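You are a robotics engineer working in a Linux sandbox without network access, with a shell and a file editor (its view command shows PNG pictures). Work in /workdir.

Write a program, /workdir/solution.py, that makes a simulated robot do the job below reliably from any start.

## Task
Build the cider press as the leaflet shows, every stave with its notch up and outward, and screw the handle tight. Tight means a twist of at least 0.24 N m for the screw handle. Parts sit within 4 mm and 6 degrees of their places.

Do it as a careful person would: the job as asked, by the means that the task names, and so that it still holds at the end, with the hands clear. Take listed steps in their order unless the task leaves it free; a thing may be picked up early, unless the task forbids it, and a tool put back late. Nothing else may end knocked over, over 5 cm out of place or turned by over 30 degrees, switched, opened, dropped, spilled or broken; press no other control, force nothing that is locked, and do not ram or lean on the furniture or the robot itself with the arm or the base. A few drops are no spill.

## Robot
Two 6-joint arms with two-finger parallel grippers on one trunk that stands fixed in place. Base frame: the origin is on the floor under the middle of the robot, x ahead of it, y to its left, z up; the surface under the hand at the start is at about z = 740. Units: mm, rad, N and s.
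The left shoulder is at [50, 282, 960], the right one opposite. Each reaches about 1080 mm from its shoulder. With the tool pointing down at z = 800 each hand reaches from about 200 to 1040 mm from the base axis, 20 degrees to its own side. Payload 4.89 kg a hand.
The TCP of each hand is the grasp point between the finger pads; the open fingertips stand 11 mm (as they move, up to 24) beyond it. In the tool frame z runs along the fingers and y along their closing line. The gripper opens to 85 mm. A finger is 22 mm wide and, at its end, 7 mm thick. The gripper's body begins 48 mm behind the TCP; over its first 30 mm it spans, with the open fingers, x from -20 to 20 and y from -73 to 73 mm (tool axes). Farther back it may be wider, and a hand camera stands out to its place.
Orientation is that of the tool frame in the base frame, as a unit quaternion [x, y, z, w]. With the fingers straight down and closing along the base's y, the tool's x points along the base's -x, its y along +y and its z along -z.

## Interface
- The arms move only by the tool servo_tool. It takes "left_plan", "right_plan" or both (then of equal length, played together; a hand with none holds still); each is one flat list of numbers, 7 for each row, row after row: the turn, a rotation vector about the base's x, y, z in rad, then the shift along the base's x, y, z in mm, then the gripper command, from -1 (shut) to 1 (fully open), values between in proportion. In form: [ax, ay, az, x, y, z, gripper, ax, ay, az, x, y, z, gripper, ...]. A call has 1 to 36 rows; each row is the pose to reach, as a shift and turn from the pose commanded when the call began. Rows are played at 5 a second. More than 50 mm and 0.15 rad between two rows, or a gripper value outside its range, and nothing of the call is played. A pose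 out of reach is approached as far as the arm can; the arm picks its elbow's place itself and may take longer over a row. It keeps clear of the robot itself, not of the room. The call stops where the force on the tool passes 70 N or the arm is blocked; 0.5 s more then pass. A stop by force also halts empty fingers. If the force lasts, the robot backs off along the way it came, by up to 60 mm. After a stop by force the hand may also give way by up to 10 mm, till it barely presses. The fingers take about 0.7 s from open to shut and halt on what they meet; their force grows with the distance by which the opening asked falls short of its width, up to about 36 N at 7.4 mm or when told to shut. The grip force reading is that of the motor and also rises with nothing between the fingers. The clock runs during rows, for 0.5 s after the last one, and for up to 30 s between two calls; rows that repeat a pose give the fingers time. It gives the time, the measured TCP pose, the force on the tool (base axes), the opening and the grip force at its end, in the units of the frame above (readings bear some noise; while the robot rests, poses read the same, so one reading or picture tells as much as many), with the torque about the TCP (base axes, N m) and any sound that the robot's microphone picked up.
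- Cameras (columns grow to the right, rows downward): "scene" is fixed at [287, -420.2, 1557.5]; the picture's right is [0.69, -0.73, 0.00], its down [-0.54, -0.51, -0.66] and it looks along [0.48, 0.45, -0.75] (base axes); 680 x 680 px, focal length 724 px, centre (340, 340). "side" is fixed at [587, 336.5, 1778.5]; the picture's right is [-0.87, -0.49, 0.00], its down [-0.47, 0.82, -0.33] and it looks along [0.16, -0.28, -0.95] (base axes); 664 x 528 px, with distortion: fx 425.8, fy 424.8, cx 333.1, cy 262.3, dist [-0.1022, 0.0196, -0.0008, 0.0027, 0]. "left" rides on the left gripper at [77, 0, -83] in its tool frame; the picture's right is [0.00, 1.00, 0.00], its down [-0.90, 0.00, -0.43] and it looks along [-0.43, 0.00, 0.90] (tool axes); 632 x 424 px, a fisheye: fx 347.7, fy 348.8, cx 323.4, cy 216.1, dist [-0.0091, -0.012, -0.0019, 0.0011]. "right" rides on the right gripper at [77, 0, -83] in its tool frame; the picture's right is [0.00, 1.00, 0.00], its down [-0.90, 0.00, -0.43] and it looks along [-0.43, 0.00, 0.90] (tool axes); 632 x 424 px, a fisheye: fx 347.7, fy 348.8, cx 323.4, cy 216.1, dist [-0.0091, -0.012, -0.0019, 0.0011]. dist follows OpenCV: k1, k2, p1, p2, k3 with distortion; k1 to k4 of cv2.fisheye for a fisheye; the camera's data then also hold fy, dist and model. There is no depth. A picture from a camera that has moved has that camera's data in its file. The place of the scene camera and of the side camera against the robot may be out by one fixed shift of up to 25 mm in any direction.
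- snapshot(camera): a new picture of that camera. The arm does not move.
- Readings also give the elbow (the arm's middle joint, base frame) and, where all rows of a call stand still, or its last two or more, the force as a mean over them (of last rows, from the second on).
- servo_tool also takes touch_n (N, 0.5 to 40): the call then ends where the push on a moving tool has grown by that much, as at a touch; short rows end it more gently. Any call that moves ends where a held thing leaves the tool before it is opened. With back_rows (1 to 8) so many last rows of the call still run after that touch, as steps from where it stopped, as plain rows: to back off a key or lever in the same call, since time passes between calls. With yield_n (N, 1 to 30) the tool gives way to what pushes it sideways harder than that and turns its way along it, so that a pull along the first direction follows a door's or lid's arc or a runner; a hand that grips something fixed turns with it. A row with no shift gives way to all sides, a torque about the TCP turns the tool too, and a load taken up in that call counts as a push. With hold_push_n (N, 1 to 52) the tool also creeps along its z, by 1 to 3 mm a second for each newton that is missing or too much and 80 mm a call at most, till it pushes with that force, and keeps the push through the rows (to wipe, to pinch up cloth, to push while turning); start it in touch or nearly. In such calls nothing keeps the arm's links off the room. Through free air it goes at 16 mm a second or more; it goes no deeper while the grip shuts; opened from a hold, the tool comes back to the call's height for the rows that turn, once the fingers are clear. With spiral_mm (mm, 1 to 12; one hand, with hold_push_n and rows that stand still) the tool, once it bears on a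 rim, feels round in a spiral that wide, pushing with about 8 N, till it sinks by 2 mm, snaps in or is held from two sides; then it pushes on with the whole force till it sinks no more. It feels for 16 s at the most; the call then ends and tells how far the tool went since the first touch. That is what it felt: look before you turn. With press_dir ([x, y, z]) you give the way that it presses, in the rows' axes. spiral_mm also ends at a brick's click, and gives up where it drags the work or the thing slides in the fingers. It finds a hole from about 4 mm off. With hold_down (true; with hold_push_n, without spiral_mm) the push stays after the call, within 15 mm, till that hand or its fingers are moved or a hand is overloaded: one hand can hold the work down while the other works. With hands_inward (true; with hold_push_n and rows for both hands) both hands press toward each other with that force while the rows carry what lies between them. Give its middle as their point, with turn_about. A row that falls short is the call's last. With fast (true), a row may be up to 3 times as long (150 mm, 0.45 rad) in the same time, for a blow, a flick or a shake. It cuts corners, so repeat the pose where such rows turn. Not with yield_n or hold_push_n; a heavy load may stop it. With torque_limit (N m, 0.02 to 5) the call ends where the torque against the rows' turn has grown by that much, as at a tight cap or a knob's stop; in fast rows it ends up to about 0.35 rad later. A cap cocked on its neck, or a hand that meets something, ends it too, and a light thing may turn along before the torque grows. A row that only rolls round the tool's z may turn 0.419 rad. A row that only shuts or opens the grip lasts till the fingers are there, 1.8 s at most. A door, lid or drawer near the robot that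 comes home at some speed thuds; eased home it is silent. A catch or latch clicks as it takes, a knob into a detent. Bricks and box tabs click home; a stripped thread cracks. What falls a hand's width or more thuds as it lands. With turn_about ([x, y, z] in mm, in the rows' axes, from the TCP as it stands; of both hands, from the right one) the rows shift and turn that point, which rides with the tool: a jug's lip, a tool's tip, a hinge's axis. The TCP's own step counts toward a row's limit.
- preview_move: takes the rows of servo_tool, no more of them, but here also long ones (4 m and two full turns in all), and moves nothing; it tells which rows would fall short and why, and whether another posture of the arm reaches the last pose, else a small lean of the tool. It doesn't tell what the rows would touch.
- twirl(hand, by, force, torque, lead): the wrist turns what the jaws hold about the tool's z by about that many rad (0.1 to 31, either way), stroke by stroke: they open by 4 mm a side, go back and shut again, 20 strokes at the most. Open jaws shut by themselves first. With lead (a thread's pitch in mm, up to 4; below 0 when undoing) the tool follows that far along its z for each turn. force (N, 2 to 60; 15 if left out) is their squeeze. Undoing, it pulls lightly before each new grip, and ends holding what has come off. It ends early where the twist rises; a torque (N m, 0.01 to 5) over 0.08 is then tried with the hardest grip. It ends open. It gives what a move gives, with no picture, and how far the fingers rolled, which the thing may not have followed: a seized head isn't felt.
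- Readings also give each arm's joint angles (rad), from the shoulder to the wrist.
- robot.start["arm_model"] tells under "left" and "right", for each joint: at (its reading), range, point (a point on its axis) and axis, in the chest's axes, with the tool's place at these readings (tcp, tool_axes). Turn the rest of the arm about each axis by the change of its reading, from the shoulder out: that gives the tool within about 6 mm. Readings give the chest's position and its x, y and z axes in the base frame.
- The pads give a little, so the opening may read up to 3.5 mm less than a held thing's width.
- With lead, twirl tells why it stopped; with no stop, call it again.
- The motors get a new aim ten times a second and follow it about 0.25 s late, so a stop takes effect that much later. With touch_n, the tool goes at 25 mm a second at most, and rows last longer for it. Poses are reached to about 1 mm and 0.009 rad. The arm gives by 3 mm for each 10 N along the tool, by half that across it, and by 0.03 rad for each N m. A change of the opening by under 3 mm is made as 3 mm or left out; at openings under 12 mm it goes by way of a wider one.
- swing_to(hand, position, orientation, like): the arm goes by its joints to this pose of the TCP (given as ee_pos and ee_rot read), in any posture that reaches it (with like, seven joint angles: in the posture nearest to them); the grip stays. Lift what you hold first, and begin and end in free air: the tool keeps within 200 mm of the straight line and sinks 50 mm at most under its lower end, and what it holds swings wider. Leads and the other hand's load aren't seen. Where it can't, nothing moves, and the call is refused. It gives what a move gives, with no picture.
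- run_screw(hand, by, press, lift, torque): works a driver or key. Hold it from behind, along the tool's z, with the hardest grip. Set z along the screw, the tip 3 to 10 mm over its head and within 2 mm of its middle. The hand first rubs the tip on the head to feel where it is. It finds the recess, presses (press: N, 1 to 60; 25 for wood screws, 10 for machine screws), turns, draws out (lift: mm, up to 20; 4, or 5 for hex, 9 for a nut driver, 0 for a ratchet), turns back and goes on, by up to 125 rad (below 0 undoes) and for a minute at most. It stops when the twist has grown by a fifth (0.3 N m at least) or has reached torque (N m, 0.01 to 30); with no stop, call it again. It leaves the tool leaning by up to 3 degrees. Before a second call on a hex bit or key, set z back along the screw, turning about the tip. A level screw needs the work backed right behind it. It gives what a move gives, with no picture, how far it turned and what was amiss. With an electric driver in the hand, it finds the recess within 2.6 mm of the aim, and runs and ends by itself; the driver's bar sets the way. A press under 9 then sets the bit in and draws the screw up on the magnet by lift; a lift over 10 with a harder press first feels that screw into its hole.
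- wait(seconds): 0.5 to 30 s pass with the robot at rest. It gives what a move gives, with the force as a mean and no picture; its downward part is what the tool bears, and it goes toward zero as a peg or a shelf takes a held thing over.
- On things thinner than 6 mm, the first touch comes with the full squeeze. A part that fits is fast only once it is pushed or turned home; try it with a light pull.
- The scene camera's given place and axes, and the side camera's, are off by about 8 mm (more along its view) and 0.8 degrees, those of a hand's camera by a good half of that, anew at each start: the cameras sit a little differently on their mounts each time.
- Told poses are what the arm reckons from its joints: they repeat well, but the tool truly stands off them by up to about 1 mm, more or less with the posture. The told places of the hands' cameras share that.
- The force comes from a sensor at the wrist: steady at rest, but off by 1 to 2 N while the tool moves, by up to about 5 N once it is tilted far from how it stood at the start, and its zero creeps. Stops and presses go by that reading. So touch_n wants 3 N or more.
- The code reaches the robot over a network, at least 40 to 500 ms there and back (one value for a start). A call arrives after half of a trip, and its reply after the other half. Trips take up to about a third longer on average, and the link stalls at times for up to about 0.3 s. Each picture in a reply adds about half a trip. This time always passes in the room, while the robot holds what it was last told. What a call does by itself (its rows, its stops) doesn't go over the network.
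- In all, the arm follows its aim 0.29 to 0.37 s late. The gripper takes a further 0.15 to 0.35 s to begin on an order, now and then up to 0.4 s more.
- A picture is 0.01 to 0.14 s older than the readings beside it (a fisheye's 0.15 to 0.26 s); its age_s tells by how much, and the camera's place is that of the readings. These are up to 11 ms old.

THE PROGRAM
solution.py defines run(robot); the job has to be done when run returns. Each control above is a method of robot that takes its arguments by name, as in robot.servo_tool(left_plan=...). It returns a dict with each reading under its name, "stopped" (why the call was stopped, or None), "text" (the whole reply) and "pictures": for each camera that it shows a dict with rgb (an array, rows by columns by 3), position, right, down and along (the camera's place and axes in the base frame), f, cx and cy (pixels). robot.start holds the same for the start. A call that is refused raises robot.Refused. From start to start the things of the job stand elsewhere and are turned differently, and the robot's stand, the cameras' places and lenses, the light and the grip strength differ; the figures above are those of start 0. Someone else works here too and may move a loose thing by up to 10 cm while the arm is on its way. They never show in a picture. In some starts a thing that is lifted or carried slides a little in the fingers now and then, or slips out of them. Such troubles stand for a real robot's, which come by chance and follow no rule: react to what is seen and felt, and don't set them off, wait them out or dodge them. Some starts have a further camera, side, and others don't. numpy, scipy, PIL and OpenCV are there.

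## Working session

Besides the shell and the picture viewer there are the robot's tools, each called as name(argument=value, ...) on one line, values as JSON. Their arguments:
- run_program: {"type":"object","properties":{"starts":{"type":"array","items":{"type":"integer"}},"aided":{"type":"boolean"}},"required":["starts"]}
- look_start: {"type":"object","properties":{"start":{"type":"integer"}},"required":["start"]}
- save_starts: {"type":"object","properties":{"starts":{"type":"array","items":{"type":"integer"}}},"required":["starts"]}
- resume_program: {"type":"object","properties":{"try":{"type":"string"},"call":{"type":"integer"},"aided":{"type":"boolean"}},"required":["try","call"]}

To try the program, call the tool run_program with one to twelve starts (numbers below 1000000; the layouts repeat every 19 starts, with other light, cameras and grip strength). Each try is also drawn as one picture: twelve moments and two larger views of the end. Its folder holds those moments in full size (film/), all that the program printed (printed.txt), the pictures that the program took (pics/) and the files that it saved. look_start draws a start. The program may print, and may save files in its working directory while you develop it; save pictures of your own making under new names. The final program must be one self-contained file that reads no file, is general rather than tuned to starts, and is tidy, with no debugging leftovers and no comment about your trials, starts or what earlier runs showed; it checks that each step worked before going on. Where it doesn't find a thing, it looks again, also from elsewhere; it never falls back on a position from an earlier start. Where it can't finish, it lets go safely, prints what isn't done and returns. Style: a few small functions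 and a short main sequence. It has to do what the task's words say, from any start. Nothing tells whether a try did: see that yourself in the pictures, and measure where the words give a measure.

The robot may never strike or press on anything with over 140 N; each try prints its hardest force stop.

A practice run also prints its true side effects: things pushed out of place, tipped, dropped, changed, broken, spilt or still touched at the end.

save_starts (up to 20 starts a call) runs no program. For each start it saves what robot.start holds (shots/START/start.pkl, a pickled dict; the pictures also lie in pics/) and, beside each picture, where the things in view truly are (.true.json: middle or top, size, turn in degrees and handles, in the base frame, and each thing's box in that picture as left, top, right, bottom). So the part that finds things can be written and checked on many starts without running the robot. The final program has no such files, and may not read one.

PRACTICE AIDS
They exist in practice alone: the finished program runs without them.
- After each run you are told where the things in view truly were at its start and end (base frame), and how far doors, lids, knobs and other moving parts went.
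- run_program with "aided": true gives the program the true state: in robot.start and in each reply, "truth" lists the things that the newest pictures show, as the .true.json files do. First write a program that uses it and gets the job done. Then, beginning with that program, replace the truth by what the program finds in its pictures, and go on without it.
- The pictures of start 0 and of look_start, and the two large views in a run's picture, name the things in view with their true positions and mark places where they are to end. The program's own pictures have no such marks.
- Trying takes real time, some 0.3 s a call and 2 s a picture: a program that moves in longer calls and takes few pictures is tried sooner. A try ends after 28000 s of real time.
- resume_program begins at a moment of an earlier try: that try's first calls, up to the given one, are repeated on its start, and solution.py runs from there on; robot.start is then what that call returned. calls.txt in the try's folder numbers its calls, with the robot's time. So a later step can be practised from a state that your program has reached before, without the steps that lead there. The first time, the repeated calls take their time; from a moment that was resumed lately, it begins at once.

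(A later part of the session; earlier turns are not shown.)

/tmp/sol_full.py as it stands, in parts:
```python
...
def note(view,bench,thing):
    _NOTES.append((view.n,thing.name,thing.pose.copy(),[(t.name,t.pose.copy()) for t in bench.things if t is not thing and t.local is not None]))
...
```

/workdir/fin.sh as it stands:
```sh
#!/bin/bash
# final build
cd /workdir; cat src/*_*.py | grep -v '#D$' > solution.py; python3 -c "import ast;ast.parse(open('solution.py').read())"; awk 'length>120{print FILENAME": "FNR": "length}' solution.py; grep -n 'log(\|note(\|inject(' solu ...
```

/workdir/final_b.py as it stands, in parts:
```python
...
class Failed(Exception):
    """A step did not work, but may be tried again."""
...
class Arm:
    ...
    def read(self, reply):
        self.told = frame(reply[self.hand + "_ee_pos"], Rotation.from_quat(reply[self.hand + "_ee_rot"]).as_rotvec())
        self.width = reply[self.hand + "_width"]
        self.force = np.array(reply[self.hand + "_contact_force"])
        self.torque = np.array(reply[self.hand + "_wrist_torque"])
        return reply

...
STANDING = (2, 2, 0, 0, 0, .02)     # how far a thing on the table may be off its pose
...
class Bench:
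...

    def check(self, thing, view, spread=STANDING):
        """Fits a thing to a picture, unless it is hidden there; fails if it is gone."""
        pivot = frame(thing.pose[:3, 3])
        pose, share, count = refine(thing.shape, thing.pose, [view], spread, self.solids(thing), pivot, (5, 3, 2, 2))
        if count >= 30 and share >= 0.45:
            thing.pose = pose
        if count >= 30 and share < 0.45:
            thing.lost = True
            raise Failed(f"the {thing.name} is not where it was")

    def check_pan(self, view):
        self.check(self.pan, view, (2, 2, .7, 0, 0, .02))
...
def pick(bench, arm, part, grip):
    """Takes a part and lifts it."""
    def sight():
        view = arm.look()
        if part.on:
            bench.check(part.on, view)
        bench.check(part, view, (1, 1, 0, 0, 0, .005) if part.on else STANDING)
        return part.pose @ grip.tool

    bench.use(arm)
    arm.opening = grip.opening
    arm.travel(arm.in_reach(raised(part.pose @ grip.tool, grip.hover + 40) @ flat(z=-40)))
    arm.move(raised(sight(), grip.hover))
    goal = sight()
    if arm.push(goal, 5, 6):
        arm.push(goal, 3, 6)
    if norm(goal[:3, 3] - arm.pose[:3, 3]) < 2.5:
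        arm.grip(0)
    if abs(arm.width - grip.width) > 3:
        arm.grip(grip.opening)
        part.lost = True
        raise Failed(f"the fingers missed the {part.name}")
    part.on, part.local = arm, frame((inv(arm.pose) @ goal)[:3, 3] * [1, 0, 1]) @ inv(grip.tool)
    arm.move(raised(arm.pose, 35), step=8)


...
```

run_program(starts=[318,608,609,611,612,614,616,617,619,621,623,625])

```text
start 318: the program ran to its end; ended at 1318 s after 644 calls; force stops 0; side effects: none; picture: runs/034_start318/film.png
truly, at the start (base frame, mm): cider press pan middle [580.0, 79.0, 840.0], turned -85.0 degrees; basket stave middle [755.0, 446.0, 806.0], turned 154.0 degrees; basket stave middle [739.0, 412.0, 806.0], turned 154.0 degrees; basket stave middle [722.0, 378.0, 806.0], turned 154.0 degrees; basket stave middle [705.0, 344.0, 806.0], turned 154.0 degrees; basket stave middle [688.0, 310.0, 806.0], turned 154.0 degrees; basket stave middle [671.0, 276.0, 806.0], turned 154.0 degrees; basket stave middle [775.0, -82.0, 806.0], turned 166.0 degrees; basket stave middle [766.0, -119.0, 806.0], turned 166.0 degrees; basket stave middle [756.0, -156.0, 806.0], turned 166.0 degrees; basket stave middle [747.0, -193.0, 806.0], turned 166.0 degrees; basket stave middle [738.0, -230.0, 806.0], turned 166.0 degrees; basket stave middle [729.0, -267.0, 806.0], turned 166.0 degrees; basket hoop middle [502.0, 351.0, 750.0], turned 116.0 degrees; pressing plate middle [595.0, -127.0, 792.0], turned -94.0 degrees; pressing block middle [550.0, -314.0, 754.0], turned 7.0 degrees
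truly, at the end (base frame, mm): cider press pan middle [580.0, 79.0, 840.0], turned -85.0 degrees; basket stave middle [586.0, 140.0, 820.0], turned 95.0 degrees; basket stave middle [627.0, 31.0, 820.0], turned -55.0 degrees; basket stave middle [557.0, 129.0, 820.0], turned 125.0 degrees; basket stave middle [647.0, 55.0, 820.0], turned -25.0 degrees; basket stave middle [642.0, 115.0, 820.0], turned 35.0 degrees; basket stave middle [653.0, 86.0, 820.0], turned 5.0 degrees; basket stave middle [617.0, 135.0, 820.0], turned 64.0 degrees; basket stave middle [537.0, 105.0, 820.0], turned 154.0 degrees; basket stave middle [532.0, 74.0, 820.0], turned -176.0 degrees; basket stave middle [543.0, 45.0, 820.0], turned -144.0 degrees; basket stave middle [567.0, 25.0, 820.0], turned -115.0 degrees; basket stave middle [598.0, 19.0, 820.0], turned -84.0 degrees; basket hoop middle [592.0, 80.0, 866.0], turned 97.0 degrees; pressing plate middle [592.0, 79.0, 832.0], turned -70.0 degrees; pressing block middle [593.0, 80.0, 898.0], turned 96.0 degrees
Trying again, as the left arm was stopped: stopped in row 5 (left hand): the held thing left the tool; the commanded pose is now the measured one.
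Trying again, as the right arm was stopped: stopped in row 21 (right hand): the held thing left the tool; the commanded pose is now the measured one.
Trying again, as the right arm was stopped: stopped in row 6 (right hand): the held thing left the tool; the commanded pose is now the measured one.
The press is built and its handle is tight.

start 608: the program ran to its end; ended at 1278 s after 544 calls; force stops 0; side effects: none; picture: runs/034_start608/film.png
truly, at the start (base frame, mm): cider press pan middle [752.0, 99.0, 840.0], turned -85.0 degrees; basket stave middle [878.0, 444.0, 806.0], turned 165.0 degrees; basket stave middle [869.0, 408.0, 806.0], turned 165.0 degrees; basket stave middle [859.0, 371.0, 806.0], turned 165.0 degrees; basket stave middle [849.0, 334.0, 806.0], turned 165.0 degrees; basket stave middle [840.0, 297.0, 806.0], turned 165.0 degrees; basket stave middle [830.0, 260.0, 806.0], turned 165.0 degrees; basket stave middle [834.0, -132.0, 806.0], turned -179.0 degrees; basket stave middle [834.0, -170.0, 806.0], turned -179.0 degrees; basket stave middle [835.0, -208.0, 806.0], turned -179.0 degrees; basket stave middle [835.0, -246.0, 806.0], turned -179.0 degrees; basket stave middle [835.0, -284.0, 806.0], turned -179.0 degrees; basket stave middle [836.0, -322.0, 806.0], turned -179.0 degrees; basket hoop middle [680.0, 374.0, 750.0], turned 100.0 degrees; pressing plate middle [714.0, -131.0, 792.0], turned -87.0 degrees; pressing block middle [688.0, -355.0, 754.0], turned 21.0 degrees
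truly, at the end (base frame, mm): cider press pan middle [752.0, 99.0, 840.0], turned -85.0 degrees; basket stave middle [815.0, 135.0, 820.0], turned 34.0 degrees; basket stave middle [825.0, 105.0, 820.0], turned 5.0 degrees; basket stave middle [790.0, 155.0, 820.0], turned 64.0 degrees; basket stave middle [760.0, 160.0, 820.0], turned 95.0 degrees; basket stave middle [730.0, 150.0, 820.0], turned 125.0 degrees; basket stave middle [739.0, 46.0, 820.0], turned -116.0 degrees; basket stave middle [704.0, 95.0, 820.0], turned -175.0 degrees; basket stave middle [710.0, 126.0, 820.0], turned 155.0 degrees; basket stave middle [715.0, 66.0, 820.0], turned -145.0 degrees; basket stave middle [769.0, 40.0, 820.0], turned -86.0 degrees; basket stave middle [799.0, 50.0, 820.0], turned -55.0 degrees; basket stave middle [820.0, 74.0, 820.0], turned -25.0 degrees; basket hoop middle [764.0, 100.0, 866.0], turned 94.0 degrees; pressing plate middle [765.0, 100.0, 832.0], turned -69.0 degrees; pressing block middle [765.0, 99.0, 898.0], turned 94.0 degrees
The press is built and its handle is tight.

start 609: the program ran to its end; ended at 1315 s after 601 calls; force stops 0; side effects: none; picture: runs/034_start609/film.png
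truly, at the start (base frame, mm): cider press pan middle [475.0, 180.0, 840.0], turned -80.0 degrees; basket stave middle [560.0, 532.0, 806.0], turned -177.0 degrees; basket stave middle [562.0, 494.0, 806.0], turned -177.0 degrees; basket stave middle [564.0, 456.0, 806.0], turned -177.0 degrees; basket stave middle [566.0, 418.0, 806.0], turned -177.0 degrees; basket stave middle [568.0, 380.0, 806.0], turned -177.0 degrees; basket stave middle [569.0, 342.0, 806.0], turned -177.0 degrees; basket stave middle [590.0, -53.0, 806.0], turned 179.0 degrees; basket stave middle [589.0, -91.0, 806.0], turned 179.0 degrees; basket stave middle [589.0, -129.0, 806.0], turned 179.0 degrees; basket stave middle [588.0, -167.0, 806.0], turned 179.0 degrees; basket stave middle [587.0, -205.0, 806.0], turned 179.0 degrees; basket stave middle [586.0, -243.0, 806.0], turned 179.0 degrees; basket hoop middle [391.0, 421.0, 750.0], turned 11.0 degrees; pressing plate middle [476.0, -62.0, 792.0], turned -172.0 degrees; pressing block middle [792.0, -174.0, 754.0], turned -67.0 degrees
truly, at the end (base frame, mm): cider press pan middle [475.0, 180.0, 840.0], turned -80.0 degrees; basket stave middle [534.0, 221.0, 820.0], turned 40.0 degrees; basket stave middle [544.0, 162.0, 820.0], turned -20.0 degrees; basket stave middle [508.0, 239.0, 820.0], turned 70.0 degrees; basket stave middle [478.0, 242.0, 820.0], turned 100.0 degrees; basket stave middle [449.0, 229.0, 820.0], turned 130.0 degrees; basket stave middle [431.0, 203.0, 820.0], turned 159.0 degrees; basket stave middle [441.0, 143.0, 820.0], turned -139.0 degrees; basket stave middle [428.0, 172.0, 820.0], turned -169.0 degrees; basket stave middle [467.0, 125.0, 820.0], turned -109.0 degrees; basket stave middle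 [498.0, 123.0, 820.0], turned -80.0 degrees; basket stave middle [547.0, 193.0, 820.0], turned 11.0 degrees; basket stave middle [526.0, 135.0, 820.0], turned -50.0 degrees; basket hoop middle [488.0, 182.0, 866.0], turned 102.0 degrees; pressing plate middle [487.0, 182.0, 832.0], turned -160.0 degrees; pressing block middle [487.0, 182.0, 898.0], turned 100.0 degrees
Trying again, as the hoop is not where it was.
Trying again, as the hoop is not where it was.
Trying again, as the handle is not where it was.
The press is built and its handle is tight.

start 611: the program ran to its end; ended at 1181 s after 593 calls; force stops 0; side effects: none; picture: runs/034_start611/film.png
truly, at the start (base frame, mm): cider press pan middle [533.0, 58.0, 840.0], turned -108.0 degrees; basket stave middle [570.0, 434.0, 806.0], turned -164.0 degrees; basket stave middle [580.0, 398.0, 806.0], turned -164.0 degrees; basket stave middle [591.0, 361.0, 806.0], turned -164.0 degrees; basket stave middle [602.0, 325.0, 806.0], turned -164.0 degrees; basket stave middle [612.0, 288.0, 806.0], turned -164.0 degrees; basket stave middle [623.0, 252.0, 806.0], turned -164.0 degrees; basket stave middle [631.0, -144.0, 806.0], turned 175.0 degrees; basket stave middle [627.0, -182.0, 806.0], turned 175.0 degrees; basket stave middle [624.0, -220.0, 806.0], turned 175.0 degrees; basket stave middle [620.0, -258.0, 806.0], turned 175.0 degrees; basket stave middle [617.0, -296.0, 806.0], turned 175.0 degrees; basket stave middle [613.0, -333.0, 806.0], turned 175.0 degrees; basket hoop middle [385.0, 350.0, 750.0], turned -4.0 degrees; pressing plate middle [477.0, -160.0, 792.0], turned -102.0 degrees; pressing block middle [450.0, -373.0, 754.0], turned 68.0 degrees
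truly, at the end (base frame, mm): cider press pan middle [533.0, 58.0, 840.0], turned -108.0 degrees; basket stave middle [602.0, 35.0, 820.0], turned -17.0 degrees; basket stave middle [558.0, -5.0, 820.0], turned -78.0 degrees; basket stave middle [604.0, 67.0, 820.0], turned 12.0 degrees; basket stave middle [586.0, 9.0, 820.0], turned -48.0 degrees; basket stave middle [590.0, 94.0, 820.0], turned 42.0 degrees; basket stave middle [563.0, 112.0, 820.0], turned 72.0 degrees; basket stave middle [532.0, 113.0, 820.0], turned 102.0 degrees; basket stave middle [504.0, 99.0, 820.0], turned 132.0 degrees; basket stave middle [487.0, 72.0, 820.0], turned 162.0 degrees; basket stave middle [486.0, 41.0, 820.0], turned -168.0 degrees; basket stave middle [500.0, 13.0, 820.0], turned -137.0 degrees; basket stave middle [527.0, -4.0, 820.0], turned -107.0 degrees; basket hoop middle [545.0, 54.0, 866.0], turned -107.0 degrees; pressing plate middle [545.0, 54.0, 832.0], turned -89.0 degrees; pressing block middle [545.0, 53.0, 898.0], turned 71.0 degrees
Trying again, as the right arm was stopped: stopped in row 5 (right hand): the held thing left the tool; the commanded pose is now the measured one.
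The press is built and its handle is tight.

start 612: the program ran to its end; ended at 1457 s after 629 calls; force stops 0; side effects: none; picture: runs/034_start612/film.png
truly, at the start (base frame, mm): cider press pan middle [433.0, 98.0, 840.0], turned -82.0 degrees; basket stave middle [598.0, 484.0, 806.0], turned -175.0 degrees; basket stave middle [601.0, 447.0, 806.0], turned -175.0 degrees; basket stave middle [605.0, 409.0, 806.0], turned -175.0 degrees; basket stave middle [608.0, 371.0, 806.0], turned -175.0 degrees; basket stave middle [611.0, 333.0, 806.0], turned -175.0 degrees; basket stave middle [614.0, 295.0, 806.0], turned -175.0 degrees; basket stave middle [556.0, -79.0, 806.0], turned -162.0 degrees; basket stave middle [568.0, -116.0, 806.0], turned -162.0 degrees; basket stave middle [580.0, -152.0, 806.0], turned -162.0 degrees; basket stave middle [592.0, -188.0, 806.0], turned -162.0 degrees; basket stave middle [604.0, -224.0, 806.0], turned -162.0 degrees; basket stave middle [616.0, -260.0, 806.0], turned -162.0 degrees; basket hoop middle [423.0, 406.0, 750.0], turned -17.0 degrees; pressing plate middle [446.0, -104.0, 792.0], turned -90.0 degrees; pressing block middle [408.0, -380.0, 754.0], turned -19.0 degrees
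truly, at the end (base frame, mm): cider press pan middle [433.0, 98.0, 840.0], turned -82.0 degrees; basket stave middle [494.0, 137.0, 820.0], turned 37.0 degrees; basket stave middle [408.0, 147.0, 820.0], turned 128.0 degrees; basket stave middle [389.0, 122.0, 820.0], turned 158.0 degrees; basket stave middle [501.0, 76.0, 820.0], turned -23.0 degrees; basket stave middle [469.0, 156.0, 820.0], turned 68.0 degrees; basket stave middle [483.0, 52.0, 820.0], turned -53.0 degrees; basket stave middle [386.0, 91.0, 820.0], turned -173.0 degrees; basket stave middle [506.0, 108.0, 820.0], turned 7.0 degrees; basket stave middle [398.0, 62.0, 820.0], turned -142.0 degrees; basket stave middle [423.0, 43.0, 820.0], turned -112.0 degrees; basket stave middle [437.0, 160.0, 820.0], turned 98.0 degrees; basket stave middle [454.0, 40.0, 820.0], turned -82.0 degrees; basket hoop middle [446.0, 100.0, 866.0], turned -84.0 degrees; pressing plate middle [445.0, 99.0, 832.0], turned -83.0 degrees; pressing block middle [446.0, 99.0, 898.0], turned 96.0 degrees
Trying again, as the right arm was stopped: stopped in row 17 (right hand): the held thing left the tool; the commanded pose is now the measured one.
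Trying again, as the right arm was stopped: stopped in row 15 (right hand): the held thing left the tool; the commanded pose is now the measured one.
The press is built and its handle is tight.

start 614: the program ran to its end; ended at 1432 s after 606 calls; force stops 0; side effects: none; picture: runs/034_start614/film.png
truly, at the start (base frame, mm): cider press pan middle [640.0, 43.0, 840.0], turned 94.0 degrees; basket stave middle [667.0, 391.0, 806.0], turned 174.0 degrees; basket stave middle [663.0, 353.0, 806.0], turned 174.0 degrees; basket stave middle [659.0, 316.0, 806.0], turned 174.0 degrees; basket stave middle [655.0, 278.0, 806.0], turned 174.0 degrees; basket stave middle [651.0, 240.0, 806.0], turned 174.0 degrees; basket stave middle [647.0, 202.0, 806.0], turned 174.0 degrees; basket stave middle [733.0, -112.0, 806.0], turned 174.0 degrees; basket stave middle [729.0, -150.0, 806.0], turned 174.0 degrees; basket stave middle [725.0, -187.0, 806.0], turned 174.0 degrees; basket stave middle [721.0, -225.0, 806.0], turned 174.0 degrees; basket stave middle [717.0, -263.0, 806.0], turned 174.0 degrees; basket stave middle [713.0, -301.0, 806.0], turned 174.0 degrees; basket hoop middle [459.0, 289.0, 750.0], turned 75.0 degrees; pressing plate middle [603.0, -207.0, 792.0], turned -87.0 degrees; pressing block middle [644.0, -427.0, 754.0], turned 143.0 degrees
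truly, at the end (base frame, mm): cider press pan middle [640.0, 43.0, 840.0], turned 94.0 degrees; basket stave middle [687.0, 47.0, 820.0], turned 3.0 degrees; basket stave middle [567.0, 37.0, 820.0], turned -176.0 degrees; basket stave middle [677.0, 76.0, 820.0], turned 34.0 degrees; basket stave middle [632.0, -18.0, 820.0], turned -86.0 degrees; basket stave middle [681.0, 16.0, 820.0], turned -27.0 degrees; basket stave middle [660.0, -8.0, 820.0], turned -57.0 degrees; basket stave middle [653.0, 96.0, 820.0], turned 63.0 degrees; basket stave middle [601.0, -12.0, 820.0], turned -116.0 degrees; basket stave middle [577.0, 8.0, 820.0], turned -146.0 degrees; basket stave middle [593.0, 92.0, 820.0], turned 124.0 degrees; basket stave middle [623.0, 103.0, 820.0], turned 94.0 degrees; basket stave middle [572.0, 68.0, 820.0], turned 154.0 degrees; basket hoop middle [627.0, 42.0, 866.0], turned 94.0 degrees; pressing plate middle [628.0, 41.0, 832.0], turned -70.0 degrees; pressing block middle [628.0, 41.0, 898.0], turned -87.0 degrees
Trying again, as the right arm was stopped: stopped in row 7 (right hand): the held thing left the tool; the commanded pose is now the measured one.
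Trying again, as the left arm was stopped: stopped in row 5 (left hand): the held thing left the tool; the commanded pose is now the measured one.
The press is built and its handle is tight.

start 616: the program ran to its end; ended at 1132 s after 550 calls; force stops 0; side effects: none; picture: runs/034_start616/film.png
truly, at the start (base frame, mm): cider press pan middle [538.0, 40.0, 840.0], turned -93.0 degrees; basket stave middle [712.0, 379.0, 806.0], turned -163.0 degrees; basket stave middle [724.0, 342.0, 806.0], turned -163.0 degrees; basket stave middle [735.0, 306.0, 806.0], turned -163.0 degrees; basket stave middle [746.0, 270.0, 806.0], turned -163.0 degrees; basket stave middle [758.0, 234.0, 806.0], turned -163.0 degrees; basket stave middle [769.0, 197.0, 806.0], turned -163.0 degrees; basket stave middle [769.0, -116.0, 806.0], turned 168.0 degrees; basket stave middle [761.0, -153.0, 806.0], turned 168.0 degrees; basket stave middle [753.0, -190.0, 806.0], turned 168.0 degrees; basket stave middle [745.0, -227.0, 806.0], turned 168.0 degrees; basket stave middle [738.0, -265.0, 806.0], turned 168.0 degrees; basket stave middle [730.0, -302.0, 806.0], turned 168.0 degrees; basket hoop middle [488.0, 315.0, 750.0], turned -107.0 degrees; pressing plate middle [620.0, -185.0, 792.0], turned -89.0 degrees; pressing block middle [612.0, -379.0, 754.0], turned -105.0 degrees
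truly, at the end (base frame, mm): cider press pan middle [538.0, 40.0, 840.0], turned -93.0 degrees; basket stave middle [523.0, 94.0, 820.0], turned 117.0 degrees; basket stave middle [579.0, -14.0, 820.0], turned -63.0 degrees; basket stave middle [611.0, 36.0, 820.0], turned -3.0 degrees; basket stave middle [584.0, 90.0, 820.0], turned 57.0 degrees; basket stave middle [602.0, 7.0, 820.0], turned -33.0 degrees; basket stave middle [605.0, 67.0, 820.0], turned 27.0 degrees; basket stave middle [554.0, 100.0, 820.0], turned 86.0 degrees; basket stave middle [501.0, 72.0, 820.0], turned 146.0 degrees; basket stave middle [491.0, 43.0, 820.0], turned 177.0 degrees; basket stave middle [497.0, 12.0, 820.0], turned -153.0 degrees; basket stave middle [518.0, -11.0, 820.0], turned -123.0 degrees; basket stave middle [548.0, -21.0, 820.0], turned -93.0 degrees; basket hoop middle [551.0, 40.0, 866.0], turned -93.0 degrees; pressing plate middle [552.0, 39.0, 832.0], turned -79.0 degrees; pressing block middle [551.0, 39.0, 898.0], turned -94.0 degrees
The press is built and its handle is tight.

start 617: the program ran to its end; ended at 1200 s after 569 calls; force stops 0; side effects: none; picture: runs/034_start617/film.png
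truly, at the start (base frame, mm): cider press pan middle [829.0, 88.0, 840.0], turned 176.0 degrees; basket stave middle [917.0, 438.0, 806.0], turned 155.0 degrees; basket stave middle [901.0, 404.0, 806.0], turned 155.0 degrees; basket stave middle [885.0, 369.0, 806.0], turned 155.0 degrees; basket stave middle [869.0, 335.0, 806.0], turned 155.0 degrees; basket stave middle [853.0, 300.0, 806.0], turned 155.0 degrees; basket stave middle [838.0, 266.0, 806.0], turned 155.0 degrees; basket stave middle [830.0, -93.0, 806.0], turned -177.0 degrees; basket stave middle [831.0, -131.0, 806.0], turned -177.0 degrees; basket stave middle [833.0, -169.0, 806.0], turned -177.0 degrees; basket stave middle [835.0, -207.0, 806.0], turned -177.0 degrees; basket stave middle [837.0, -245.0, 806.0], turned -177.0 degrees; basket stave middle [839.0, -282.0, 806.0], turned -177.0 degrees; basket hoop middle [649.0, 447.0, 750.0], turned -92.0 degrees; pressing plate middle [712.0, -112.0, 792.0], turned -95.0 degrees; pressing block middle [719.0, -296.0, 754.0], turned 56.0 degrees
truly, at the end (base frame, mm): cider press pan middle [829.0, 88.0, 840.0], turned 176.0 degrees; basket stave middle [862.0, 126.0, 820.0], turned 56.0 degrees; basket stave middle [883.0, 103.0, 820.0], turned 26.0 degrees; basket stave middle [832.0, 136.0, 820.0], turned 86.0 degrees; basket stave middle [889.0, 72.0, 820.0], turned -3.0 degrees; basket stave middle [774.0, 49.0, 820.0], turned -154.0 degrees; basket stave middle [794.0, 26.0, 820.0], turned -124.0 degrees; basket stave middle [801.0, 130.0, 820.0], turned 117.0 degrees; basket stave middle [777.0, 109.0, 820.0], turned 147.0 degrees; basket stave middle [768.0, 79.0, 820.0], turned 177.0 degrees; basket stave middle [854.0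, 21.0, 820.0], turned -64.0 degrees; basket stave middle [824.0, 16.0, 820.0], turned -94.0 degrees; basket stave middle [878.0, 42.0, 820.0], turned -34.0 degrees; basket hoop middle [828.0, 76.0, 866.0], turned 177.0 degrees; pressing plate middle [828.0, 76.0, 832.0], turned -81.0 degrees; pressing block middle [827.0, 76.0, 898.0], turned -2.0 degrees
Trying again, as the right arm was stopped: stopped in row 10 (right hand): the held thing left the tool; the commanded pose is now the measured one.
The press is built and its handle is tight.

start 619: the program ran to its end; ended at 1273 s after 581 calls; force stops 0; side effects: none; picture: runs/034_start619/film.png
truly, at the start (base frame, mm): cider press pan middle [689.0, 108.0, 840.0], turned 175.0 degrees; basket stave middle [633.0, 470.0, 806.0], turned -169.0 degrees; basket stave middle [640.0, 433.0, 806.0], turned -169.0 degrees; basket stave middle [647.0, 396.0, 806.0], turned -169.0 degrees; basket stave middle [654.0, 358.0, 806.0], turned -169.0 degrees; basket stave middle [661.0, 321.0, 806.0], turned -169.0 degrees; basket stave middle [668.0, 284.0, 806.0], turned -169.0 degrees; basket stave middle [763.0, -76.0, 806.0], turned -180.0 degrees; basket stave middle [763.0, -114.0, 806.0], turned -180.0 degrees; basket stave middle [763.0, -152.0, 806.0], turned -180.0 degrees; basket stave middle [764.0, -190.0, 806.0], turned -180.0 degrees; basket stave middle [764.0, -228.0, 806.0], turned -180.0 degrees; basket stave middle [764.0, -266.0, 806.0], turned -180.0 degrees; basket hoop middle [458.0, 367.0, 750.0], turned 127.0 degrees; pressing plate middle [550.0, -115.0, 792.0], turned -91.0 degrees; pressing block middle [480.0, 110.0, 754.0], turned 18.0 degrees
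truly, at the end (base frame, mm): cider press pan middle [689.0, 108.0, 840.0], turned 174.0 degrees; basket stave middle [748.0, 90.0, 820.0], turned -5.0 degrees; basket stave middle [633.0, 70.0, 820.0], turned -155.0 degrees; basket stave middle [743.0, 121.0, 820.0], turned 25.0 degrees; basket stave middle [737.0, 61.0, 820.0], turned -35.0 degrees; basket stave middle [722.0, 145.0, 820.0], turned 54.0 degrees; basket stave middle [712.0, 41.0, 820.0], turned -66.0 degrees; basket stave middle [693.0, 156.0, 820.0], turned 85.0 degrees; basket stave middle [653.0, 46.0, 820.0], turned -125.0 degrees; basket stave middle [662.0, 151.0, 820.0], turned 115.0 degrees; basket stave middle [638.0, 130.0, 820.0], turned 146.0 degrees; basket stave middle [627.0, 102.0, 820.0], turned 175.0 degrees; basket stave middle [681.0, 36.0, 820.0], turned -96.0 degrees; basket hoop middle [687.0, 96.0, 866.0], turned -6.0 degrees; pressing plate middle [688.0, 96.0, 832.0], turned -81.0 degrees; pressing block middle [687.0, 96.0, 898.0], turned -6.0 degrees
Trying again, as the hoop is not where it was.
Trying again, as the left arm was stopped: stopped in row 5 (left hand): the held thing left the tool; the commanded pose is now the measured one.
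The press is built and its handle is tight.

start 621: the program ran to its end; ended at 1142 s after 545 calls; force stops 0; side effects: none; picture: runs/034_start621/film.png
truly, at the start (base frame, mm): cider press pan middle [593.0, 55.0, 840.0], turned -91.0 degrees; basket stave middle [692.0, 464.0, 806.0], turned -170.0 degrees; basket stave middle [699.0, 427.0, 806.0], turned -170.0 degrees; basket stave middle [706.0, 389.0, 806.0], turned -170.0 degrees; basket stave middle [713.0, 352.0, 806.0], turned -170.0 degrees; basket stave middle [720.0, 314.0, 806.0], turned -170.0 degrees; basket stave middle [727.0, 277.0, 806.0], turned -170.0 degrees; basket stave middle [774.0, -77.0, 806.0], turned 178.0 degrees; basket stave middle [772.0, -115.0, 806.0], turned 178.0 degrees; basket stave middle [771.0, -153.0, 806.0], turned 178.0 degrees; basket stave middle [770.0, -191.0, 806.0], turned 178.0 degrees; basket stave middle [769.0, -229.0, 806.0], turned 178.0 degrees; basket stave middle [768.0, -267.0, 806.0], turned 178.0 degrees; basket hoop middle [502.0, 320.0, 750.0], turned -22.0 degrees; pressing plate middle [537.0, -152.0, 792.0], turned 98.0 degrees; pressing block middle [710.0, -392.0, 754.0], turned 63.0 degrees
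truly, at the end (base frame, mm): cider press pan middle [593.0, 55.0, 840.0], turned -91.0 degrees; basket stave middle [658.0, 84.0, 820.0], turned 29.0 degrees; basket stave middle [635.0, 2.0, 820.0], turned -61.0 degrees; basket stave middle [666.0, 54.0, 820.0], turned -1.0 degrees; basket stave middle [658.0, 23.0, 820.0], turned -31.0 degrees; basket stave middle [554.0, 86.0, 820.0], turned 149.0 degrees; basket stave middle [545.0, 55.0, 820.0], turned 179.0 degrees; basket stave middle [637.0, 107.0, 820.0], turned 59.0 degrees; basket stave middle [607.0, 115.0, 820.0], turned 88.0 degrees; basket stave middle [576.0, 108.0, 820.0], turned 119.0 degrees; basket stave middle [553.0, 25.0, 820.0], turned -151.0 degrees; basket stave middle [575.0, 3.0, 820.0], turned -121.0 degrees; basket stave middle [604.0, -6.0, 820.0], turned -92.0 degrees; basket hoop middle [606.0, 55.0, 866.0], turned -91.0 degrees; pressing plate middle [605.0, 55.0, 832.0], turned 111.0 degrees; pressing block middle [606.0, 54.0, 898.0], turned 88.0 degrees
The press is built and its handle is tight.

start 623: the program ran to its end; ended at 1351 s after 655 calls; force stops 0; side effects: none; picture: runs/034_start623/film.png
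truly, at the start (base frame, mm): cider press pan middle [708.0, 13.0, 840.0], turned -97.0 degrees; basket stave middle [736.0, 425.0, 806.0], turned 173.0 degrees; basket stave middle [732.0, 387.0, 806.0], turned 173.0 degrees; basket stave middle [728.0, 350.0, 806.0], turned 173.0 degrees; basket stave middle [723.0, 312.0, 806.0], turned 173.0 degrees; basket stave middle [719.0, 274.0, 806.0], turned 173.0 degrees; basket stave middle [714.0, 236.0, 806.0], turned 173.0 degrees; basket stave middle [808.0, -149.0, 806.0], turned 173.0 degrees; basket stave middle [803.0, -186.0, 806.0], turned 173.0 degrees; basket stave middle [798.0, -224.0, 806.0], turned 173.0 degrees; basket stave middle [793.0, -262.0, 806.0], turned 173.0 degrees; basket stave middle [788.0, -299.0, 806.0], turned 173.0 degrees; basket stave middle [783.0, -337.0, 806.0], turned 173.0 degrees; basket hoop middle [566.0, 292.0, 750.0], turned 80.0 degrees; pressing plate middle [494.0, -77.0, 792.0], turned -107.0 degrees; pressing block middle [658.0, -370.0, 754.0], turned 133.0 degrees
truly, at the end (base frame, mm): cider press pan middle [708.0, 13.0, 840.0], turned -97.0 degrees; basket stave middle [777.0, 36.0, 820.0], turned 23.0 degrees; basket stave middle [781.0, 4.0, 820.0], turned -7.0 degrees; basket stave middle [757.0, 60.0, 820.0], turned 53.0 degrees; basket stave middle [673.0, 47.0, 820.0], turned 143.0 degrees; basket stave middle [661.0, 18.0, 820.0], turned 173.0 degrees; basket stave middle [744.0, -44.0, 820.0], turned -67.0 degrees; basket stave middle [665.0, -13.0, 820.0], turned -157.0 degrees; basket stave middle [685.0, -37.0, 820.0], turned -127.0 degrees; basket stave middle [697.0, 67.0, 820.0], turned 113.0 degrees; basket stave middle [713.0, -49.0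, 820.0], turned -97.0 degrees; basket stave middle [728.0, 72.0, 820.0], turned 82.0 degrees; basket stave middle [769.0, -25.0, 820.0], turned -37.0 degrees; basket hoop middle [721.0, 11.0, 866.0], turned 82.0 degrees; pressing plate middle [720.0, 11.0, 832.0], turned -112.0 degrees; pressing block middle [721.0, 11.0, 898.0], turned -97.0 degrees
Trying again, as the right arm was stopped: stopped in row 16 (right hand): the held thing left the tool; the commanded pose is now the measured one.
Trying again, as the left arm was stopped: stopped in row 17 (left hand): the held thing left the tool; the commanded pose is now the measured one.
The press is built and its handle is tight.

start 625: the program ran to its end; ended at 1317 s after 647 calls; force stops 0; side effects: none; picture: runs/034_start625/film.png
truly, at the start (base frame, mm): cider press pan middle [456.0, 132.0, 840.0], turned -99.0 degrees; basket stave middle [513.0, 520.0, 806.0], turned 180.0 degrees; basket stave middle [513.0, 482.0, 806.0], turned 180.0 degrees; basket stave middle [513.0, 444.0, 806.0], turned 180.0 degrees; basket stave middle [512.0, 406.0, 806.0], turned 180.0 degrees; basket stave middle [512.0, 368.0, 806.0], turned 180.0 degrees; basket stave middle [512.0, 330.0, 806.0], turned 180.0 degrees; basket stave middle [541.0, -114.0, 806.0], turned -158.0 degrees; basket stave middle [555.0, -149.0, 806.0], turned -158.0 degrees; basket stave middle [570.0, -184.0, 806.0], turned -158.0 degrees; basket stave middle [584.0, -219.0, 806.0], turned -158.0 degrees; basket stave middle [599.0, -255.0, 806.0], turned -158.0 degrees; basket stave middle [613.0, -290.0, 806.0], turned -158.0 degrees; basket hoop middle [338.0, 410.0, 750.0], turned 33.0 degrees;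 pressing plate middle [419.0, -107.0, 792.0], turned -83.0 degrees; pressing block middle [282.0, -40.0, 754.0], turned -9.0 degrees
truly, at the end (base frame, mm): cider press pan middle [456.0, 132.0, 840.0], turned -99.0 degrees; basket stave middle [524.0, 153.0, 820.0], turned 22.0 degrees; basket stave middle [515.0, 93.0, 820.0], turned -38.0 degrees; basket stave middle [506.0, 178.0, 820.0], turned 51.0 degrees; basket stave middle [528.0, 121.0, 820.0], turned -8.0 degrees; basket stave middle [477.0, 190.0, 820.0], turned 82.0 degrees; basket stave middle [446.0, 186.0, 820.0], turned 112.0 degrees; basket stave middle [421.0, 167.0, 820.0], turned 141.0 degrees; basket stave middle [408.0, 139.0, 820.0], turned 172.0 degrees; basket stave middle [412.0, 108.0, 820.0], turned -158.0 degrees; basket stave middle [431.0, 82.0, 820.0], turned -128.0 degrees; basket stave middle [459.0, 70.0, 820.0], turned -98.0 degrees; basket stave middle [490.0, 74.0, 820.0], turned -69.0 degrees; basket hoop middle [469.0, 130.0, 866.0], turned 83.0 degrees; pressing plate middle [467.0, 130.0, 832.0], turned -69.0 degrees; pressing block middle [468.0, 129.0, 898.0], turned 81.0 degrees
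Trying again, as the right arm was stopped: stopped in row 5 (right hand): the held thing left the tool; the commanded pose is now the measured one.
Trying again, as the right arm was stopped: stopped in row 1 (right hand): the held thing left the tool; the commanded pose is now the measured one.
Trying again, as the right arm was stopped: stopped in row 14 (right hand): the held thing left the tool; the commanded pose is now the measured one.
The press is built and its handle is tight.
```

```bash
cd /workdir && cmp solution.py runs/034_start625/solution.py && echo same; python3 - <<'EOF'
import glob, numpy as np
from PIL import Image, ImageDraw
key=lambda s:int(s.split('/')[-1].split('_')[0])
tiles=[]
for r in sorted(glob.glob('runs/034_*')):
    p=sorted(glob.glob(r+'/pics/*.png'),key=key)[-1]
    im=Image.open(p).convert('RGB').crop((126,70,506,370))
    ImageDraw.Draw(im).text((4,4),r.split('start')[1],fill=(255,255,0))
    tiles.append(np.array(im))
Image.fromarray(np.vstack([np.hstack(tiles[i:i+4]) for i in (0,4,8)])).resize((1216,720)).save('v/ends.png')
tiles=[]
for p in sorted(glob.glob('runs/034_start609/pics/*.png'),key=key)[-38:-2]:
    im=Image.open(p).convert('RGB').resize((237,159))
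    ImageDraw.Draw(im).text((4,4),p.split('/')[-1],fill=(255,255,0))
    tiles.append(np.array(im))
Image.fromarray(np.vstack([np.hstack(tiles[i:i+6]) for i in range(0,36,6)])).save('v/a.png')
EOF
for r in runs/034_*; do echo -n "$r slips: "; grep -c "left the tool" $r/printed.txt; done
```

```text
same
runs/034_start318 slips: 3
runs/034_start608 slips: 0
runs/034_start609 slips: 0
runs/034_start611 slips: 1
runs/034_start612 slips: 2
runs/034_start614 slips: 2
runs/034_start616 slips: 0
runs/034_start617 slips: 1
runs/034_start619 slips: 1
runs/034_start621 slips: 0
runs/034_start623 slips: 2
runs/034_start625 slips: 3
```

View /workdir/v/ends.png

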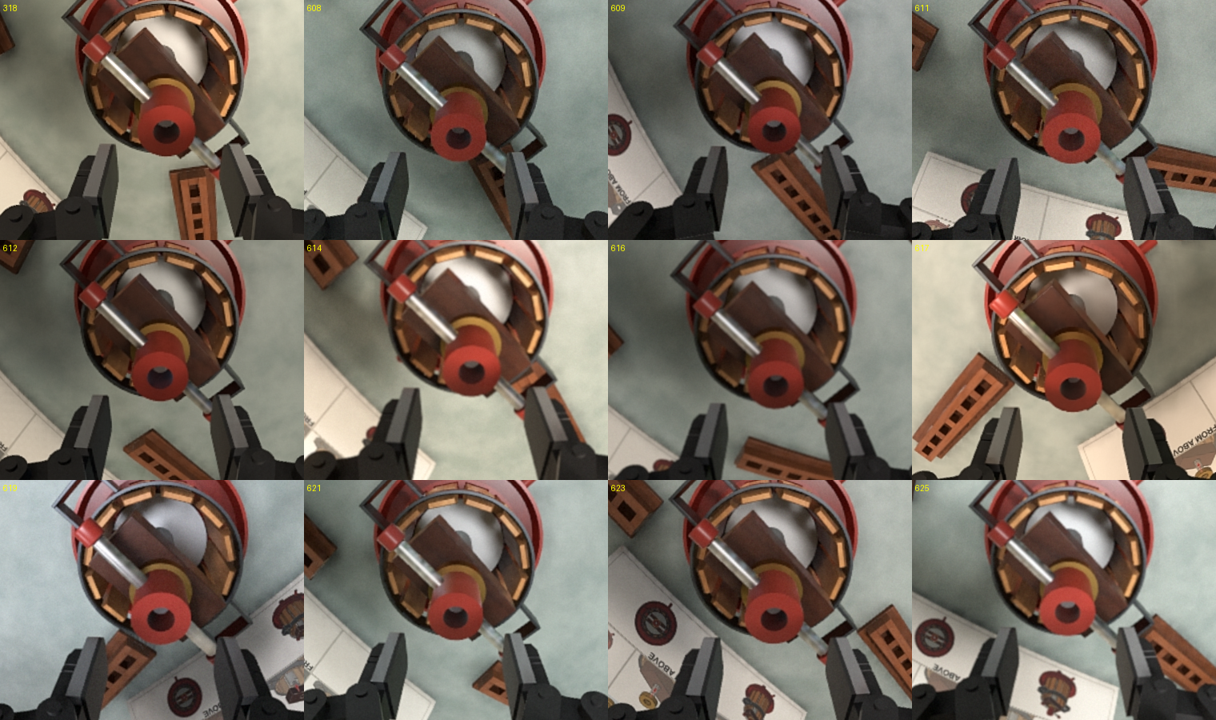

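View /workdir/v/a.png

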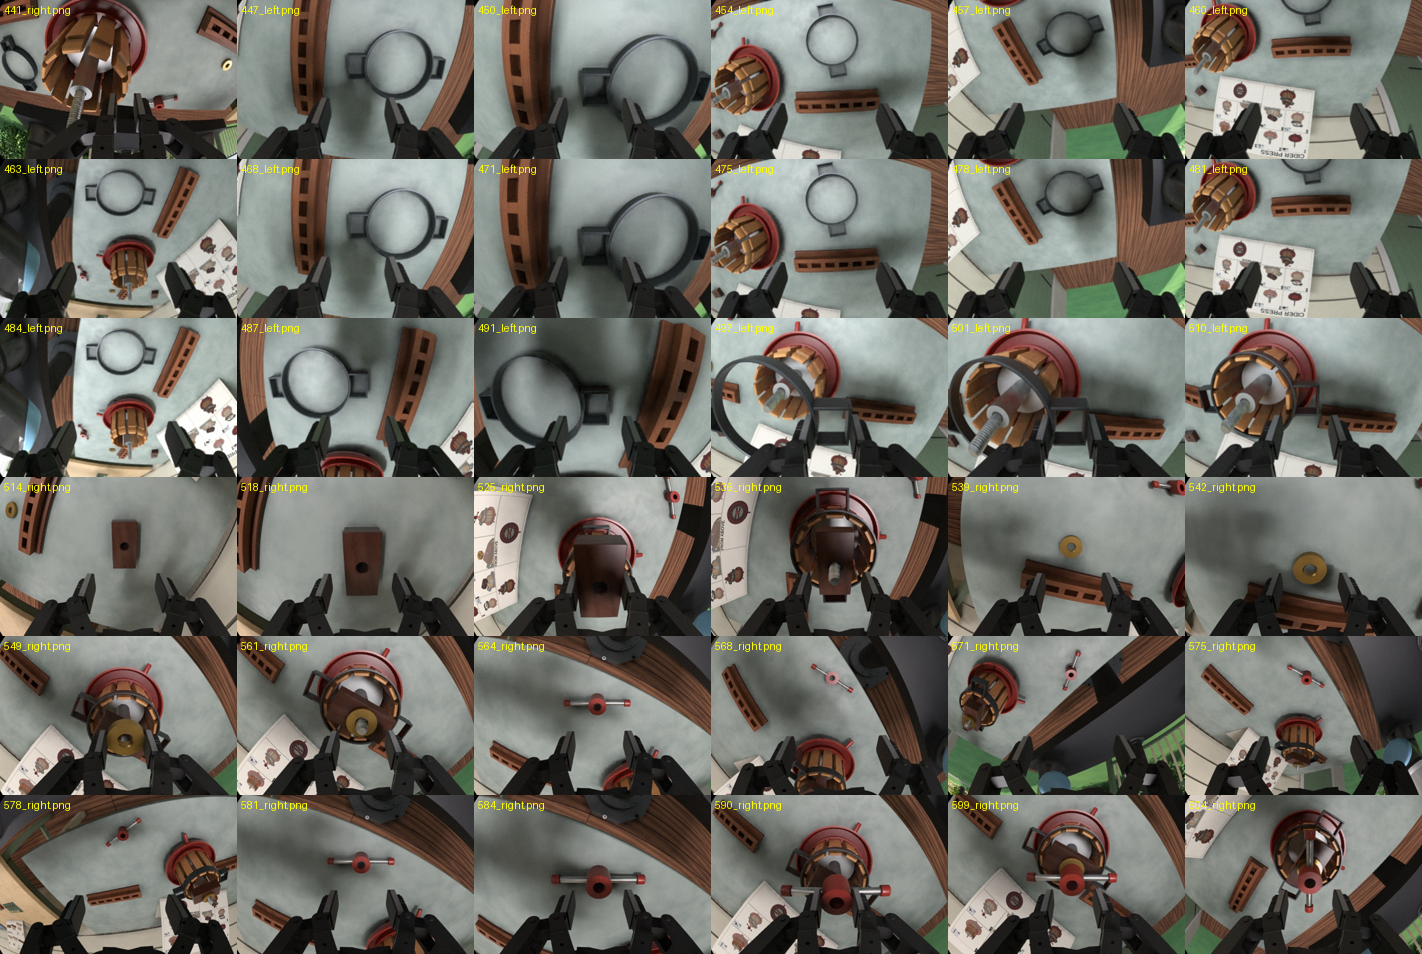

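```bash
cd /workdir && python3 - <<'EOF'
p='src/e_bench.py'
s=open(p).read()
old='''    def check(self, thing, view, spread=STANDING):
        """Fits a thing to a picture, unless it is hidden there; fails if it is gone."""
'''
new='''    def check(self, thing, view, spread=STANDING, needed=0.45):
        """Fits a thing to a picture, unless it is hidden there; fails if too few of its edges are met."""
'''
assert old in s; s=s.replace(old,new)
old='''        if count >= 30 and share >= 0.45:
            thing.pose = pose
        note(view, self, thing) #D
        if count >= 30 and share < 0.45:
            thing.lost = True
            raise Failed(f"the {thing.name} is not where it was")
'''
new='''        if count < 30:
            return
        if share < needed:
            thing.lost = True
            raise Failed(f"the {thing.name} is not seen where it was")
        thing.pose = pose
        note(view, self, thing) #D
'''
assert old in s; s=s.replace(old,new)
open(p,'w').write(s)
p='src/f_job.py'
s=open(p).read()
old='''    """Takes a part and lifts it."""
    def sight():
'''
new='''    """Takes a part and lifts it."""
    needed = max(0.25, 0.55 - 0.1 * sum(part.tries.values()))       # a part that was found anew may just lie in shadow

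    def sight():
'''
assert old in s; s=s.replace(old,new)
old="bench.check(part, view, (1, 1, 0, 0, 0, .005) if part.on else STANDING)"
assert old in s; s=s.replace(old,"bench.check(part, view, (1, 1, 0, 0, 0, .005) if part.on else STANDING, needed)")
open(p,'w').write(s)
EOF
./fin.sh; diff final_b.py solution.py | grep -c '^[<>]'; cp solution.py final_c.py
```

```text
523:    return -np.diff(np.log(colours + 8), axis=-1)
1288 solution.py
17
```

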